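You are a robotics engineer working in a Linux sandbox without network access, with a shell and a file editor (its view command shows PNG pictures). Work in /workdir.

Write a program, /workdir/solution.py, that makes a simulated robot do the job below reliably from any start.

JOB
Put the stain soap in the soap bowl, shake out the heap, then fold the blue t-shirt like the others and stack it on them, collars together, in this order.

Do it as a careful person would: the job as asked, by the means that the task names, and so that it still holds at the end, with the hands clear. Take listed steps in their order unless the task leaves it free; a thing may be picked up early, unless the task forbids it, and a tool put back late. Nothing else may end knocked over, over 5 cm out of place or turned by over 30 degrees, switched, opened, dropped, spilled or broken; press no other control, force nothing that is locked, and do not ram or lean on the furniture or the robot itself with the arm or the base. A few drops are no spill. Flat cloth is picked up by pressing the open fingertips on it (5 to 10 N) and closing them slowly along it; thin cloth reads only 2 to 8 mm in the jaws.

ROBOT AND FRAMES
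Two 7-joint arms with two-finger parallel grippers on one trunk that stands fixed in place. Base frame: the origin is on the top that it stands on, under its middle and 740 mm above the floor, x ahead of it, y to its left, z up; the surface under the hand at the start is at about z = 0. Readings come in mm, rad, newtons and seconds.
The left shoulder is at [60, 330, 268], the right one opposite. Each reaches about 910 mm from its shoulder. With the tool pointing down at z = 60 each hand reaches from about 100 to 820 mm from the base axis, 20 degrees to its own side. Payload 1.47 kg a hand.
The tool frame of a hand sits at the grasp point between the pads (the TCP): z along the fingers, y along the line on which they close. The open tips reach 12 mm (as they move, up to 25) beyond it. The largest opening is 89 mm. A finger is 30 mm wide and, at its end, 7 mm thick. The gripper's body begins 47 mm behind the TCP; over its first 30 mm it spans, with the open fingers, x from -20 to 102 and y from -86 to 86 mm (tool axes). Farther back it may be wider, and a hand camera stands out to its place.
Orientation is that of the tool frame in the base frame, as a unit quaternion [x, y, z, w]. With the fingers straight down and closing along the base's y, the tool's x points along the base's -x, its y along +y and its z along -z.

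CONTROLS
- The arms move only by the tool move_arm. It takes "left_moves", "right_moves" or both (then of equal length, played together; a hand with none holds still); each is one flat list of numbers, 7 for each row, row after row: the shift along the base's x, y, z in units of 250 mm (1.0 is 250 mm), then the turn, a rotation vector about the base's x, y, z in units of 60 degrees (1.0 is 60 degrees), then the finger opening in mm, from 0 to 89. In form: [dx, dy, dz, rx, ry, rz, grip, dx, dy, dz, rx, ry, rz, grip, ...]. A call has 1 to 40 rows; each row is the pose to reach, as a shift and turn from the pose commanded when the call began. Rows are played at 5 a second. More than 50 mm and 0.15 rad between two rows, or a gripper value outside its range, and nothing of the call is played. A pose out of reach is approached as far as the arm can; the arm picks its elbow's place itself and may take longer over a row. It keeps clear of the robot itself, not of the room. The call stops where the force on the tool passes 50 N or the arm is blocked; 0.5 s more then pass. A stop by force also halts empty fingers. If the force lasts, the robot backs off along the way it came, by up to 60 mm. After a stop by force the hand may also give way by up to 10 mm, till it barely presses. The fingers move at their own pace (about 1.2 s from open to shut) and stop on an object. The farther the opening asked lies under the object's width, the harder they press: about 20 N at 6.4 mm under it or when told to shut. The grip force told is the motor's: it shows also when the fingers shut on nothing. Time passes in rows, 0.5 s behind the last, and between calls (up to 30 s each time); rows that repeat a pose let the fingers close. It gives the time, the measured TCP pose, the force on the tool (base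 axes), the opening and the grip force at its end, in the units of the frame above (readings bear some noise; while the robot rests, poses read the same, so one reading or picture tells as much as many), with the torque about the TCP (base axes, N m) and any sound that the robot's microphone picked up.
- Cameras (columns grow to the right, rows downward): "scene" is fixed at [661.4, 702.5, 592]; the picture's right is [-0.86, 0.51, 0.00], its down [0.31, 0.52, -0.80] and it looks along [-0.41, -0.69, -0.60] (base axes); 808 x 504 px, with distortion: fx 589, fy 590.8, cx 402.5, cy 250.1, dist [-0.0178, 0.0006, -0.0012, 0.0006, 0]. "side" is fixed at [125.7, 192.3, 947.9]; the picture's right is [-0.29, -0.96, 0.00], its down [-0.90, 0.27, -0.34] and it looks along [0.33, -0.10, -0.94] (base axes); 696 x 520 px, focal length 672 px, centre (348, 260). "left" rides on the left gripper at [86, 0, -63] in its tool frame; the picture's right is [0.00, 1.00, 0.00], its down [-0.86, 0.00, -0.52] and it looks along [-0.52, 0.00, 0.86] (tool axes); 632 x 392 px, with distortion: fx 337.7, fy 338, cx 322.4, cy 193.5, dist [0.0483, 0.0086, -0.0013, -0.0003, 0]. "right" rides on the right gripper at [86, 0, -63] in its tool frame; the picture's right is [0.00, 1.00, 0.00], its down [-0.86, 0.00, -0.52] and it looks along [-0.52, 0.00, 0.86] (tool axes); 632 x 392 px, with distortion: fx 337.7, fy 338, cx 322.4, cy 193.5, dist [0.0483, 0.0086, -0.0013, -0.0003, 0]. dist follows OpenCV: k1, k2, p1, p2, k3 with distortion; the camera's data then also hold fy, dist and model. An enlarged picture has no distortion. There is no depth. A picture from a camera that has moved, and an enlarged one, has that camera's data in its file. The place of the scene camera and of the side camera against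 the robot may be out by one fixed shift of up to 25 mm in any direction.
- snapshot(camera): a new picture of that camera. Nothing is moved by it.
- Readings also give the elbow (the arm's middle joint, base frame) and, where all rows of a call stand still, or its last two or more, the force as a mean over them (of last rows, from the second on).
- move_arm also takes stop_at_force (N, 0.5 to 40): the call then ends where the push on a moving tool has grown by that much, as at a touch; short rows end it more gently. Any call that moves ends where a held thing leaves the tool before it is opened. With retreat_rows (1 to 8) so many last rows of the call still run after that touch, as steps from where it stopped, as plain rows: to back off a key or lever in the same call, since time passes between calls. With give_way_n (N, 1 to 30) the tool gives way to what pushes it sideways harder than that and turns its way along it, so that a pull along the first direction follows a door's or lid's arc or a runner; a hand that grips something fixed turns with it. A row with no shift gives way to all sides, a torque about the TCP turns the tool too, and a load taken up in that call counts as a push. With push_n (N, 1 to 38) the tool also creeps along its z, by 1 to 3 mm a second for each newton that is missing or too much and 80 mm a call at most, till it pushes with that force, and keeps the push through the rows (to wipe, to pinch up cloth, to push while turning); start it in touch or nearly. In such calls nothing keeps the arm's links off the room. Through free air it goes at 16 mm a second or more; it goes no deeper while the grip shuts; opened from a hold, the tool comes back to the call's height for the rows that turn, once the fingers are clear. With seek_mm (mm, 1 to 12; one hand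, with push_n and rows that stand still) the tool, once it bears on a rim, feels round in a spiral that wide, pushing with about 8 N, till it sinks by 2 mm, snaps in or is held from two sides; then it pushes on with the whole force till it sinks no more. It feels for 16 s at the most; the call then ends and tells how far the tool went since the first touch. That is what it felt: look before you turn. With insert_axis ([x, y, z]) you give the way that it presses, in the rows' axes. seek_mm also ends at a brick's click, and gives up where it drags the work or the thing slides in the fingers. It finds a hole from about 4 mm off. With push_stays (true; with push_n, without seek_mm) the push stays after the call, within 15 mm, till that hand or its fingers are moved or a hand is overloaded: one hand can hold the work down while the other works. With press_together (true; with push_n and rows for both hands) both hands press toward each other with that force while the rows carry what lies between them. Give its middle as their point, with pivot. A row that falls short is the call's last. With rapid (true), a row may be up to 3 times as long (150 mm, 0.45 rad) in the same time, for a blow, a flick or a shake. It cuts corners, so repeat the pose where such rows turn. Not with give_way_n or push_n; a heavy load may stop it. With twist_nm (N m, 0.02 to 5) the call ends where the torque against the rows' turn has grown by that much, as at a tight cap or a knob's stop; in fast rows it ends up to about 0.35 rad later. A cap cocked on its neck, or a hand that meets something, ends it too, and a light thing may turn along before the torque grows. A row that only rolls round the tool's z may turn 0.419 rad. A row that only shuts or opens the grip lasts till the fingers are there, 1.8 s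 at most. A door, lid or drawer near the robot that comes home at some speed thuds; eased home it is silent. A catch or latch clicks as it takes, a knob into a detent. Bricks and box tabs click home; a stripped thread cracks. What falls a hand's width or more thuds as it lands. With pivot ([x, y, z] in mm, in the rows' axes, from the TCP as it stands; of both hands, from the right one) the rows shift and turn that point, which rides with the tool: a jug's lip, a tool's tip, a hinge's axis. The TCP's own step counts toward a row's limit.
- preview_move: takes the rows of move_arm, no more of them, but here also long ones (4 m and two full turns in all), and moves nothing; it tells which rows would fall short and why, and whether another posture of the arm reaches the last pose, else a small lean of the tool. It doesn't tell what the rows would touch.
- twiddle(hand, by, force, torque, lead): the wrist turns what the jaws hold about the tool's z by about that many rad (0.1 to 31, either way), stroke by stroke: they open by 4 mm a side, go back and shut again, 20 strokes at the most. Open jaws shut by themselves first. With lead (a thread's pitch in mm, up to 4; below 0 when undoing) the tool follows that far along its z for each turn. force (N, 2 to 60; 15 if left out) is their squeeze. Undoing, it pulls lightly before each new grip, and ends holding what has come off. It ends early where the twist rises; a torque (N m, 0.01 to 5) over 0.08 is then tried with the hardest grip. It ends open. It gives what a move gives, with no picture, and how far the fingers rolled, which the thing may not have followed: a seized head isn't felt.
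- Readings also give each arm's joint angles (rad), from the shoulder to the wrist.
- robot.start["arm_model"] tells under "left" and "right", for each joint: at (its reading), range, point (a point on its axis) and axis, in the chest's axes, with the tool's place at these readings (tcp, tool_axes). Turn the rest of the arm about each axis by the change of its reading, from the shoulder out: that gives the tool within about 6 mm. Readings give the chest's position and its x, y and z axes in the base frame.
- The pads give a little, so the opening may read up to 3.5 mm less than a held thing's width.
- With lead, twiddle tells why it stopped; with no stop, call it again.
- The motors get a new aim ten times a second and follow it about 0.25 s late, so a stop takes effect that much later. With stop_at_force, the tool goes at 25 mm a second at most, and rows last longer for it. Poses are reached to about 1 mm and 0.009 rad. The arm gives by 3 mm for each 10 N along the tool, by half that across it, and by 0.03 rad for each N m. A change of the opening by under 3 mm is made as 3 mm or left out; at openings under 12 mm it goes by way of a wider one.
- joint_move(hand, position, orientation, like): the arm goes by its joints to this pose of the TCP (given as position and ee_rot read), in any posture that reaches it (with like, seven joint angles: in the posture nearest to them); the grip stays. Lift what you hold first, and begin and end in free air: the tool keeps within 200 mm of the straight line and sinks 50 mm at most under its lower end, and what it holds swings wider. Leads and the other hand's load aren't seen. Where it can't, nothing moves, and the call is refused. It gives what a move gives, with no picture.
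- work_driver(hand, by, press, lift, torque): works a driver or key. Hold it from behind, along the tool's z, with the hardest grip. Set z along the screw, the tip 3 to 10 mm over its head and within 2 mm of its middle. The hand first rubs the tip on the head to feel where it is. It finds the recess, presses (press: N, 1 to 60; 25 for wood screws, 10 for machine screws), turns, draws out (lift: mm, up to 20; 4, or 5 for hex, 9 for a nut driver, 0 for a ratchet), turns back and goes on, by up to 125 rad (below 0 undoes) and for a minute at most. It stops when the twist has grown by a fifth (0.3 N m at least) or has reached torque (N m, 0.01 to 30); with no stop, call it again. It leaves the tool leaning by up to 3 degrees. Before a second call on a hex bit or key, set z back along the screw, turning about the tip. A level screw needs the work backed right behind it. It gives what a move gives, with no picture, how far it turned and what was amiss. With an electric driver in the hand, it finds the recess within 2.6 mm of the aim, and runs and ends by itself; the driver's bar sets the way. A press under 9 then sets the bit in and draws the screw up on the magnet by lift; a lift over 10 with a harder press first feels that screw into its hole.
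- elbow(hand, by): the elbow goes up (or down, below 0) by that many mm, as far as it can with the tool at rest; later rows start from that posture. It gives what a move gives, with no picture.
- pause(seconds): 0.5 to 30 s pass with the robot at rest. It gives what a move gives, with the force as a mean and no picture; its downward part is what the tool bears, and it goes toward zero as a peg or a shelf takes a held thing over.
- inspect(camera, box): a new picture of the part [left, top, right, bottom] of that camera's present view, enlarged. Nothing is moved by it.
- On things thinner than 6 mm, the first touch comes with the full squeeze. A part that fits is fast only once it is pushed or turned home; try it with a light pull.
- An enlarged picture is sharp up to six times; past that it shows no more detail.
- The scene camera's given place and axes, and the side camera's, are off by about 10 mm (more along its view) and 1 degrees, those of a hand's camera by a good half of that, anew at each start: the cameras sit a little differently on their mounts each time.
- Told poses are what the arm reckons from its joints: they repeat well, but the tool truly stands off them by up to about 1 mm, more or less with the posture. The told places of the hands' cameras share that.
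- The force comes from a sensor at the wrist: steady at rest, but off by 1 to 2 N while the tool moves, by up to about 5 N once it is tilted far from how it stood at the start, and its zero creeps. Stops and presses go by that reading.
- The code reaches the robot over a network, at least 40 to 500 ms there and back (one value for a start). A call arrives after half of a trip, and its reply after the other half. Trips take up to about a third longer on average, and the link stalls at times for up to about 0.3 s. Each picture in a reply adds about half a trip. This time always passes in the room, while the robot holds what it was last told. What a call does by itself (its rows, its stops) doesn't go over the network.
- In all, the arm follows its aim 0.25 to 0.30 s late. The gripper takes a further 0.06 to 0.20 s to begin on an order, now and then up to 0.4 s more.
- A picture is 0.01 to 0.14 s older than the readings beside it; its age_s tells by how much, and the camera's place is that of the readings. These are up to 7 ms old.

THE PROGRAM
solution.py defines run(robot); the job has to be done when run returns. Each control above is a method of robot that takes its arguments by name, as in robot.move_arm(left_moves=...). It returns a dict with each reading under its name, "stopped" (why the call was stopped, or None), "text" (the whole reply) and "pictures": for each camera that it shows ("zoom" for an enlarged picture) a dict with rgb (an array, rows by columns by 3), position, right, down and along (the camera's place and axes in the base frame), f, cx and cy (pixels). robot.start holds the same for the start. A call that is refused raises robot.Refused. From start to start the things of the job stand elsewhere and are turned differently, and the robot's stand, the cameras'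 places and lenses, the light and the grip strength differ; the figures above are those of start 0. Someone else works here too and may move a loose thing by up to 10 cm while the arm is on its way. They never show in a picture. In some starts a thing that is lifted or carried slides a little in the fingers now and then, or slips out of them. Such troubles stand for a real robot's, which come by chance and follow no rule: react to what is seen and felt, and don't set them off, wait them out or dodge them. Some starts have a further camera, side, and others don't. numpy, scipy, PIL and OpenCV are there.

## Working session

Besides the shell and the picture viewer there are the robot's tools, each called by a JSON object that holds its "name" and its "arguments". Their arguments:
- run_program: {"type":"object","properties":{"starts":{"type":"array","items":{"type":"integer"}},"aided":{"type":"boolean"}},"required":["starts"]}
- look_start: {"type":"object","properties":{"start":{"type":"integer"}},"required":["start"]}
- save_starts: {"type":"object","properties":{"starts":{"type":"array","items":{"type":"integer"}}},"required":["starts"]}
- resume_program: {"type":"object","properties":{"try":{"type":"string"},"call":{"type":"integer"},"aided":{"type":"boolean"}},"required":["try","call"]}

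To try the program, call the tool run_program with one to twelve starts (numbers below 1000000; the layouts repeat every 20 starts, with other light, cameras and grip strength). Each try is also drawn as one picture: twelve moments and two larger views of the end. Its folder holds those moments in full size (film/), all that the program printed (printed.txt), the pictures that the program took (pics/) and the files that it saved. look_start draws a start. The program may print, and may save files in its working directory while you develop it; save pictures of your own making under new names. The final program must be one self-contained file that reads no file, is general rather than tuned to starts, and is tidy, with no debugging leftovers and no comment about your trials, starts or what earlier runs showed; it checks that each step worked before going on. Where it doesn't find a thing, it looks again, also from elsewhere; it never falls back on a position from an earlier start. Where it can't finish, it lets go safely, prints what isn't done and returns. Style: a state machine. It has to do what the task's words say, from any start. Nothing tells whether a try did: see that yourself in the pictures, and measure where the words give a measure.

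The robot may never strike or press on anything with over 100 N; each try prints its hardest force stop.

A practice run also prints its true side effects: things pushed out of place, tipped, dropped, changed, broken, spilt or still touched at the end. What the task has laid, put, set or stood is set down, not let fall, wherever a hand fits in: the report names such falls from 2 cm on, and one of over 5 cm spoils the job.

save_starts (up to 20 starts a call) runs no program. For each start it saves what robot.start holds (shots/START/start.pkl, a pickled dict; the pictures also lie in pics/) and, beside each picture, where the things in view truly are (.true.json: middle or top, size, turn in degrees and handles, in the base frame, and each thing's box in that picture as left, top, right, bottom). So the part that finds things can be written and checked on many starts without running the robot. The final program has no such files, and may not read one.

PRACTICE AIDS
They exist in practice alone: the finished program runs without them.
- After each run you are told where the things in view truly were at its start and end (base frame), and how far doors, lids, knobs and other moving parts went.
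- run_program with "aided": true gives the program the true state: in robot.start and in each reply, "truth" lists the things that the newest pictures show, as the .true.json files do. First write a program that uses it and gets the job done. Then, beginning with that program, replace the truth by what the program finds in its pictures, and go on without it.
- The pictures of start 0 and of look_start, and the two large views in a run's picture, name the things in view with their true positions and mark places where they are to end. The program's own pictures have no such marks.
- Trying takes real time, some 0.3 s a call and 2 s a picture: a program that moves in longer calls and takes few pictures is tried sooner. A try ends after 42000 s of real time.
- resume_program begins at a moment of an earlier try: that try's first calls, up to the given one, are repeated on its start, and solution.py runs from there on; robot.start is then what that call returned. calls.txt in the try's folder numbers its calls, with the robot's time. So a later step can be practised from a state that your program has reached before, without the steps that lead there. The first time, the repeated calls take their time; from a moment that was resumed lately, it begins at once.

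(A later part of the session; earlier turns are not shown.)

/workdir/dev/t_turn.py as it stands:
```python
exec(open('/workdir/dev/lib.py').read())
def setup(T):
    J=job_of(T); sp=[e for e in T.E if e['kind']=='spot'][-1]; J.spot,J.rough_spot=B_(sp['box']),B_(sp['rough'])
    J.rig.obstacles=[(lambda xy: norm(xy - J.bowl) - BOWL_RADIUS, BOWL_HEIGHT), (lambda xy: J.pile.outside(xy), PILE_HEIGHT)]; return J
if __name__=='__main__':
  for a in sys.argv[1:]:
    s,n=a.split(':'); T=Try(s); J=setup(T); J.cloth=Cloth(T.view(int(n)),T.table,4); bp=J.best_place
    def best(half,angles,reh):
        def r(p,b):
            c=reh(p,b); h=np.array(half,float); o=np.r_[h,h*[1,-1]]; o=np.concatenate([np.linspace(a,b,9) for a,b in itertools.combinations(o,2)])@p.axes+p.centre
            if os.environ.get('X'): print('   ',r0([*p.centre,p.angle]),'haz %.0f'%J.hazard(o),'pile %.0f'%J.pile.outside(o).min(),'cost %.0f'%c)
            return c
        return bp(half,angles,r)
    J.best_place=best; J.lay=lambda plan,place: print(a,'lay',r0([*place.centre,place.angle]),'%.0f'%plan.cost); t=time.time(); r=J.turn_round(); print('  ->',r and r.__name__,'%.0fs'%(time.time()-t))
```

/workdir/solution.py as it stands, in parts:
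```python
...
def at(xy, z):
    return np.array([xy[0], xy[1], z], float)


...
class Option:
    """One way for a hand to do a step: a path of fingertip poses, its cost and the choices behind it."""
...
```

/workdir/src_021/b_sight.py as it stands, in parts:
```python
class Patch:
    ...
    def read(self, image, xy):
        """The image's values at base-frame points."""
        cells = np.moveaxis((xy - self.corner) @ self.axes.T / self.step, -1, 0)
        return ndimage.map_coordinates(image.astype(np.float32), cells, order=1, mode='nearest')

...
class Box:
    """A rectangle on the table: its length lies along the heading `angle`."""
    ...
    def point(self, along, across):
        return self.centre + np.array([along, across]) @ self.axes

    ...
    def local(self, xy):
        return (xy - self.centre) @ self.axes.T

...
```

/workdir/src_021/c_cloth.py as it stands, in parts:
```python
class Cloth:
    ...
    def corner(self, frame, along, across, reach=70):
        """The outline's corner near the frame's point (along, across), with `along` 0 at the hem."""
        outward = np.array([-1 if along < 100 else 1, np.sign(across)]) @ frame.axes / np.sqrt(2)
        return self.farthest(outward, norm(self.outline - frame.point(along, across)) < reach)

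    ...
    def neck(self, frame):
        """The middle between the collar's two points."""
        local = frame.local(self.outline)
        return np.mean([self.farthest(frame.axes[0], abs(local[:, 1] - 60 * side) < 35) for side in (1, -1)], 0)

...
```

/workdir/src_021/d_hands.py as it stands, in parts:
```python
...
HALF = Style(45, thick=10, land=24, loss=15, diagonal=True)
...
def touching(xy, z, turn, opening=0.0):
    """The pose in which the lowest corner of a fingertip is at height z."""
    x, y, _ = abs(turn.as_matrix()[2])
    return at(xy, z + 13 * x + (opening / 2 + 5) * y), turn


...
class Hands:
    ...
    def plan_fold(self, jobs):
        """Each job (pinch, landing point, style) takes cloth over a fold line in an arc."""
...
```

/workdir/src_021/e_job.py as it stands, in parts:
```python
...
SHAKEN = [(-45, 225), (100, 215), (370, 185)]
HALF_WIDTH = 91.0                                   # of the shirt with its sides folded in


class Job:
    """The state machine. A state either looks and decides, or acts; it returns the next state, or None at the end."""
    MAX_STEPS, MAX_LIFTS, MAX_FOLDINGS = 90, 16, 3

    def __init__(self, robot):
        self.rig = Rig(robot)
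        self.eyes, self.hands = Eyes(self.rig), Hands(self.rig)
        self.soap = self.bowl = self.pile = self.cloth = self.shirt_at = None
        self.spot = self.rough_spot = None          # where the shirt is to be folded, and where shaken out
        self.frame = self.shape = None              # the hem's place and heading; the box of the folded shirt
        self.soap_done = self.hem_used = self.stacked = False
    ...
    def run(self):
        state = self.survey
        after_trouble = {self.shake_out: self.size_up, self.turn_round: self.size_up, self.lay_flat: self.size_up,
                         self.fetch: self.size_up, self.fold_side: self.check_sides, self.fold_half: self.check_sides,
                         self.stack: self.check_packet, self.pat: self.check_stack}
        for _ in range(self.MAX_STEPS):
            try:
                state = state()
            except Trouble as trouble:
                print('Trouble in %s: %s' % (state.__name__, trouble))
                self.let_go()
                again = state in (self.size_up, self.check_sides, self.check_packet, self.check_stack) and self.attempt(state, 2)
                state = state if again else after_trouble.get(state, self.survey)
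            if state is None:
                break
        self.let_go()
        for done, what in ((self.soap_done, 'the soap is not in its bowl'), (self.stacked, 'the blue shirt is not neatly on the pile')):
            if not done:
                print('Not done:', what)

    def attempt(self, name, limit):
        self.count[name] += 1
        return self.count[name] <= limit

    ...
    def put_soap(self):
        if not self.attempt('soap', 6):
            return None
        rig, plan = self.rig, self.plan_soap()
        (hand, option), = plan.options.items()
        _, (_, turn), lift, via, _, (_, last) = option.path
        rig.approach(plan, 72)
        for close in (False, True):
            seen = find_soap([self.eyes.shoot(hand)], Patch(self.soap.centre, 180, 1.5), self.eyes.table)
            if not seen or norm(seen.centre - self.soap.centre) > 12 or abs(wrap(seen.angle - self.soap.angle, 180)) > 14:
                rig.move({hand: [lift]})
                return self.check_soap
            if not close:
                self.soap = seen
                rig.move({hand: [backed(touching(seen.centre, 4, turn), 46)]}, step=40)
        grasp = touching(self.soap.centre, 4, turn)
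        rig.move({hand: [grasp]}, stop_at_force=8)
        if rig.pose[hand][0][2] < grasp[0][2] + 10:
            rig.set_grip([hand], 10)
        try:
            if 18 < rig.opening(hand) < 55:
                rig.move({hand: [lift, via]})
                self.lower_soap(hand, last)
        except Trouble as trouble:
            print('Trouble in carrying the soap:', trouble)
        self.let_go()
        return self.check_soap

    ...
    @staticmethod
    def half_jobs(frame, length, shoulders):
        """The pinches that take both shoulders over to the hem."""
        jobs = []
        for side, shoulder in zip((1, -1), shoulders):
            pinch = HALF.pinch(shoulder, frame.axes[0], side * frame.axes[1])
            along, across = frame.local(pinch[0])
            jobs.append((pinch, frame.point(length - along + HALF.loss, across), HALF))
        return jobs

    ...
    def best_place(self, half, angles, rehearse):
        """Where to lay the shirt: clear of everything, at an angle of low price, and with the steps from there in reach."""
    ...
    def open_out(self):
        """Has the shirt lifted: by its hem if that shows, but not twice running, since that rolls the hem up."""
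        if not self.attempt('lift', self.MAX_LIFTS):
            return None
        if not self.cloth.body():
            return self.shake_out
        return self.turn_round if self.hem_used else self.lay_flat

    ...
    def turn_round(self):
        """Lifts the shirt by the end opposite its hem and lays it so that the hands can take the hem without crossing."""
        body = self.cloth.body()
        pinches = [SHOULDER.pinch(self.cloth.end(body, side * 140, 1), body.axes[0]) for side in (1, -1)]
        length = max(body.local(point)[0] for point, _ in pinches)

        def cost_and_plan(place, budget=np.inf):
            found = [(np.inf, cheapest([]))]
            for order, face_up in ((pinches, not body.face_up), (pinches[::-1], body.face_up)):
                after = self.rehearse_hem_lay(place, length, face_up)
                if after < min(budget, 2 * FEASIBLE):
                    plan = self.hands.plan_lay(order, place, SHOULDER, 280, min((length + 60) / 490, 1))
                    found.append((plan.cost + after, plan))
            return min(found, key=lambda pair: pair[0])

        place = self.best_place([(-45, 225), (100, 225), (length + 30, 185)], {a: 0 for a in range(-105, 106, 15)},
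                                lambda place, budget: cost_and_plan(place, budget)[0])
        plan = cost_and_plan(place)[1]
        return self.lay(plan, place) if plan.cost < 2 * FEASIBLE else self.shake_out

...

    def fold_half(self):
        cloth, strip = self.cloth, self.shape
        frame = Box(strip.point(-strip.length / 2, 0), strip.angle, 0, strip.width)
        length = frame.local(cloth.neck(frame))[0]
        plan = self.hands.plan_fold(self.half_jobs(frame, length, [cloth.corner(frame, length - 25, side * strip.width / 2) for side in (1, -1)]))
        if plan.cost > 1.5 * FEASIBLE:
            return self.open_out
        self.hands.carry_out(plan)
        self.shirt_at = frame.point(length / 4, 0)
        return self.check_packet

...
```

```bash
cd /workdir; cat dev/t_spots.py; cat dev/t_sol.py; cat dev/t_lays.py; cat src/v021.py
```

```text
exec(open('/workdir/dev/lib.py').read())
seen=set()
for T in batch(19,18):
    k=int(T.name)%20
    if k in seen or (sys.argv[1:] and str(k) not in sys.argv[1:]): continue
    seen.add(k); J=job_of(T); t=time.time(); J.choose_spots(); t=time.time()-t; old=B_([e for e in T.E if e['kind']=='spot'][0]['box']); row=[]
    for s in (old,J.spot):
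        H=J.hands; pk=Box(s.point(85,0),s.angle,236,205); c=H.plan_carry(pk,{k:pk.point(-pk.length/2,k*74) for k in (1,-1)},J.pile)
        half=np.array(FLAT,float); out=np.r_[half,half*[1,-1]]@s.axes+s.centre
        row.append('%-16s haz %3.0f pinch %3.0f rest %3.0f carry %3.0f L %-14s R %-14s'%(r0([*s.centre,s.angle]),J.hazard(out),H.plan_packet_pinch(s,J.pile).cost,J.rehearse_folding(s,1e9)-H.plan_packet_pinch(s,J.pile).cost,c.cost,*[r0(o.x[:3]) for o in c.options.values()]))
    print('%2d %4.1fs'%(k,t),' | '.join(row),flush=True)
import os,sys; os.chdir('/workdir'); n=int(sys.argv[1]); os.environ['START']=str(n)
exec(open('/workdir/dev/lib.py').read()); exec(open('/workdir/tools/fake3.py').read())
G={'__name__':'solution'}; exec(compile(open('solution.py').read(),'solution.py','exec'),G); R=Fake3(n); G['run'](R)
B=Box.around(R.pts); print('FAKE END',n,r0(R.pile.local(B.centre)),r0([B.length,B.width]))
exec(open('/workdir/dev/lib.py').read())
I=[]
for T in batch(*map(int,sys.argv[1:])):
    sp=B_([e for e in T.E if e['kind']=='spot'][-1]['box'])
    for i,l in enumerate(T.looks):
        if l['state']!='size_up' or i==0: continue
        prev=[t for t in T.takes if t['n']<l['n']][-1]['state']; nxt=([t for t in T.takes if t['n']>=l['n']]+[dict(state='')])[0]['state']
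        if nxt in('fold_side','') : continue
        v=T.view(l['n']); c=Cloth(v,T.table,4); b=c.body()
        if not b or b.face_up or abs(wrap(b.angle-sp.angle))>=35: continue
        e=c.edges(b,(60,140,220)); L=norm(c.neck(b)-b.centre); print(T.name,l['n'],prev,'->',nxt,'len %.0f'%L,'widths',r0(e[1]+e[-1]),'misfit %.1f'%b.misfit)
        q=Patch(b.point(240,0),(270,280),1.6,b.angle); I.append(label(show(q,v.onto(q,4,v.rgb)),'%s %.0f'%(T.name,L)))
sheet(I,6,'/workdir/view/a.png')
def vary(J, R):
    global CAP
    CAP = 9500
    rig = J.rig
    def pair(tag, xy, height):
        R.tag = tag
        try:
            hand = J.eyes.above(xy, height).hand; base = at(rig.arms[hand].base, 0); p, t = rig.pose[hand]
            spin = Rot.from_rotvec([0, 0, SIDE[hand] * .24 * height / max(norm((p - base)[:2]), 300)])
            rig.move({hand: [(base + spin.apply(p - base), spin * t)]}); J.eyes.shoot(hand); rig.move({hand: [(p, t)]})
        except Trouble as e: log('pair trouble', e)
        R.tag = ''
    hook(J, 'packet_excess', after=lambda r, *a: log('PACKET excess %.0f fill %.3f' % (r, (J.shape.outside(J.cloth.points) < 0).sum() / J.shape.length / J.shape.width)))
    hook(J.hands, 'release', lambda *a: R.state == 'stack' and R.extra('held', *HANDS), lambda *a: R.state == 'stack' and R.extra('freed', 'scene', *HANDS))
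    def last(r):
        if r is not None: return
        pair('end', J.pile.centre, 380)
        if time.time() - T0 > CAP: return
        try:
            J.look(PILE_HEIGHT + 14, 520); r = J.fetch(); log('FORCED FETCH ->', r and r.__name__)
            R.tag = 'pile'; J.eyes.above(J.pile.centre, 520); R.tag = ''
            log('then', J.size_up().__name__)
        except Trouble as e: log('fetch trouble', e); J.let_go()
    hook(J, 'check_stack', after=last)
```

```bash
cd /workdir; python - <<'E'
p='src/e_job.py'; s=open(p).read()
def rep(a,b):
    global s
    assert s.count(a)==1,(a,s.count(a)); s=s.replace(a,b)
rep("MAX_STEPS, MAX_LIFTS, MAX_FOLDINGS = 90, 16, 3","MAX_STEPS, MAX_LIFTS, MAX_FOLDINGS = 130, 16, 3")
rep("self.attempt('soap', 6)","self.attempt('soap', 10)")
rep('''        place = self.best_place([(-45, 225), (100, 225), (length + 30, 185)], {a: 0 for a in range(-105, 106, 15)},
                                lambda place, budget: cost_and_plan(place, budget)[0])
''','''        room = [(-45, 225), (100, 225), (length / 2 + 65, 205), (length + 30, 185), (length + 30, 60)]
        place = self.best_place(room, {a: 0 for a in range(-105, 106, 15)}, lambda place, budget: cost_and_plan(place, budget)[0])
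''')
rep('''    def half_jobs(frame, length, shoulders):
        """The pinches that take both shoulders over to the hem."""
''','''    def half_jobs(frame, length, shoulders, shift=0.0):
        """The pinches that take both shoulders over to the hem, and by `shift` to the left."""
''')
rep("frame.point(length - along + HALF.loss, across), HALF))","frame.point(length - along + HALF.loss, across + shift), HALF))")
rep('''    def fold_half(self):
        cloth, strip = self.cloth, self.shape
        frame = Box(strip.point(-strip.length / 2, 0), strip.angle, 0, strip.width)
        length = frame.local(cloth.neck(frame))[0]
        plan = self.hands.plan_fold(self.half_jobs(frame, length, [cloth.corner(frame, length - 25, side * strip.width / 2) for side in (1, -1)]))
''','''    def fold_half(self):
        """Folds the collar end onto the hem, drawing the collar toward the middle."""
        cloth, strip = self.cloth, self.shape
        frame = Box(strip.point(-strip.length / 2, 0), strip.angle, 0, strip.width)
        length, drift = frame.local(cloth.neck(frame))
        shoulders = [cloth.corner(frame, length - 25, side * strip.width / 2) for side in (1, -1)]
        plan = self.hands.plan_fold(self.half_jobs(frame, length, shoulders, np.clip(-.55 * drift, -7, 7)))
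''')
open(p,'w').write(s)
E
X=1 python dev/t_turn.py 361:92 361:126; grep -l turn_round runs/0{19,20,21}_*/printed.txt; cat dev/flatq.py; cat dev/fills.py
```

```text
    [460, 10, 90] haz 0 pile 27 cost inf
    [380, 60, 75] haz 0 pile 27 cost inf
    [470, 60, 90] haz 3 pile 76 cost inf
    [390, 110, 75] haz 1 pile 77 cost inf
    [470, 110, 90] haz 5 pile 126 cost inf
    [240, 170, 0] haz 24 pile 14 cost 211
    [400, 160, 75] haz 10 pile 127 cost inf
    [480, 20, 105] haz 37 pile 24 cost inf
    [270, 210, 0] haz 62 pile 51 cost 48
    [230, 210, -15] haz 79 pile -15 cost 37
    [320, 90, 60] haz 68 pile 3 cost inf
    [240, 120, 0] haz 96 pile -30 cost 41
    [200, 0, 30] haz 134 pile -42 cost inf
    [230, 0, 45] haz 126 pile -38 cost inf
    [240, 260, -15] haz 94 pile 33 cost inf
    [480, -30, 105] haz 108 pile -26 cost inf
361:92 lay [230, 210, -15] 22
  -> None 10s
    [460, 10, 90] haz 0 pile 27 cost inf
    [380, 60, 75] haz 0 pile 27 cost inf
    [470, 60, 90] haz 2 pile 76 cost inf
    [250, 180, 0] haz 10 pile 23 cost 59
    [390, 110, 75] haz 1 pile 77 cost inf
    [470, 110, 90] haz 4 pile 126 cost inf
    [400, 160, 75] haz 8 pile 127 cost inf
    [480, 20, 105] haz 30 pile 24 cost inf
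    [240, 230, -15] haz 52 pile 5 cost 26
    [240, 130, 0] haz 64 pile -20 cost inf
361:126 lay [250, 180, 0] 41
  -> None 7s
exec(open('/workdir/dev/lib.py').read())
R_=[]
for T in batch(*map(int,sys.argv[1:])):
    for k,t in enumerate(T.takes):
        if t['state']!='fold_side' or T.takes[k-1]['state']=='fold_side': continue
        l=[l for l in T.looks if l['n']<=t['n']][-1]; v=T.view(l['n']); c=Cloth(v,T.table,4); b=c.body(); L=norm(c.neck(b)-b.centre); fr=Box(b.centre,heading(c.neck(b)-b.centre),L,b.width)
        q=Patch(fr.point(190,0),(175,155),1.5,fr.angle); g=v.onto(q,4,v.tones)[...,0]; w=cv2.GaussianBlur(g,(0,0),2.5)-cv2.GaussianBlur(g,(0,0),12); w=w[3:-3,3:-3]
        M=[m for m in T.E if m['kind']=='measure' and m['n']>t['n']]; nxt=[x['n'] for x in T.takes[k:] if x['state'] in('shake_out','fetch','lay_flat','turn_round')]+[1e9]; M=[m for m in M if m['n']<nxt[0]]
        sl=[abs(fr.local(c.sleeve(fr,s))[1]) for s in (1,-1)]
        q=Patch(fr.point(240,0),(270,280),2.2,fr.angle); im=label(show(q,v.onto(q,4,v.rgb)),'%s %.0f w%.0f'%(T.name,L,1000*w.std()))
        R_.append((L,'%4s len %3.0f skew %4.1f misfit %.1f wrinkle %3.0f sleeves %s | %s'%(T.name,L,wrap(fr.angle-b.angle),b.misfit,1000*w.std(),r0(sl),' '.join('%s %dx%d ex %d'%(m['state'][6:],*m['shape'][3:],m['excess']) for m in M)),im))
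R_.sort(key=lambda r:r[0])
for r in R_: print(r[1])
sheet([r[2] for r in R_][:42],7,'/workdir/view/a.png')
exec(open('/workdir/dev/lib.py').read())
rows=[]
for T in batch(*map(int,sys.argv[1:])):
    for m in [e for e in T.E if e['kind']=='measure' and e['state']!='check_sides']:
        l=[l for l in T.looks if l['n']<=m['n']][-1]; v=T.view(l['n']); c=Cloth(v,T.table,l['z']); b=square_up(c.patch,c.mask,m['shape'][2])
        fill=(b.outside(c.points)<0).sum()/(b.length*b.width); q=Patch(b.centre,(140,135),1.4,b.angle); im=show(q,v.onto(q,l['z'],v.rgb)); drawbox(im,q,b)
        rows.append((m['state'],fill,T.name,label(im,'%s %s %.3f'%(T.name,m['state'][6:7],fill))))
rows.sort(key=lambda r:r[:2]); I=[]
for st in ('check_packet','check_stack'):
    R=[r for r in rows if r[0]==st]; print(st,' '.join('%s:%.3f'%(r[2],r[1]) for r in R)); I+=[r[3] for r in R[:16]]
sheet(I,8,'/workdir/view/a.png')
```

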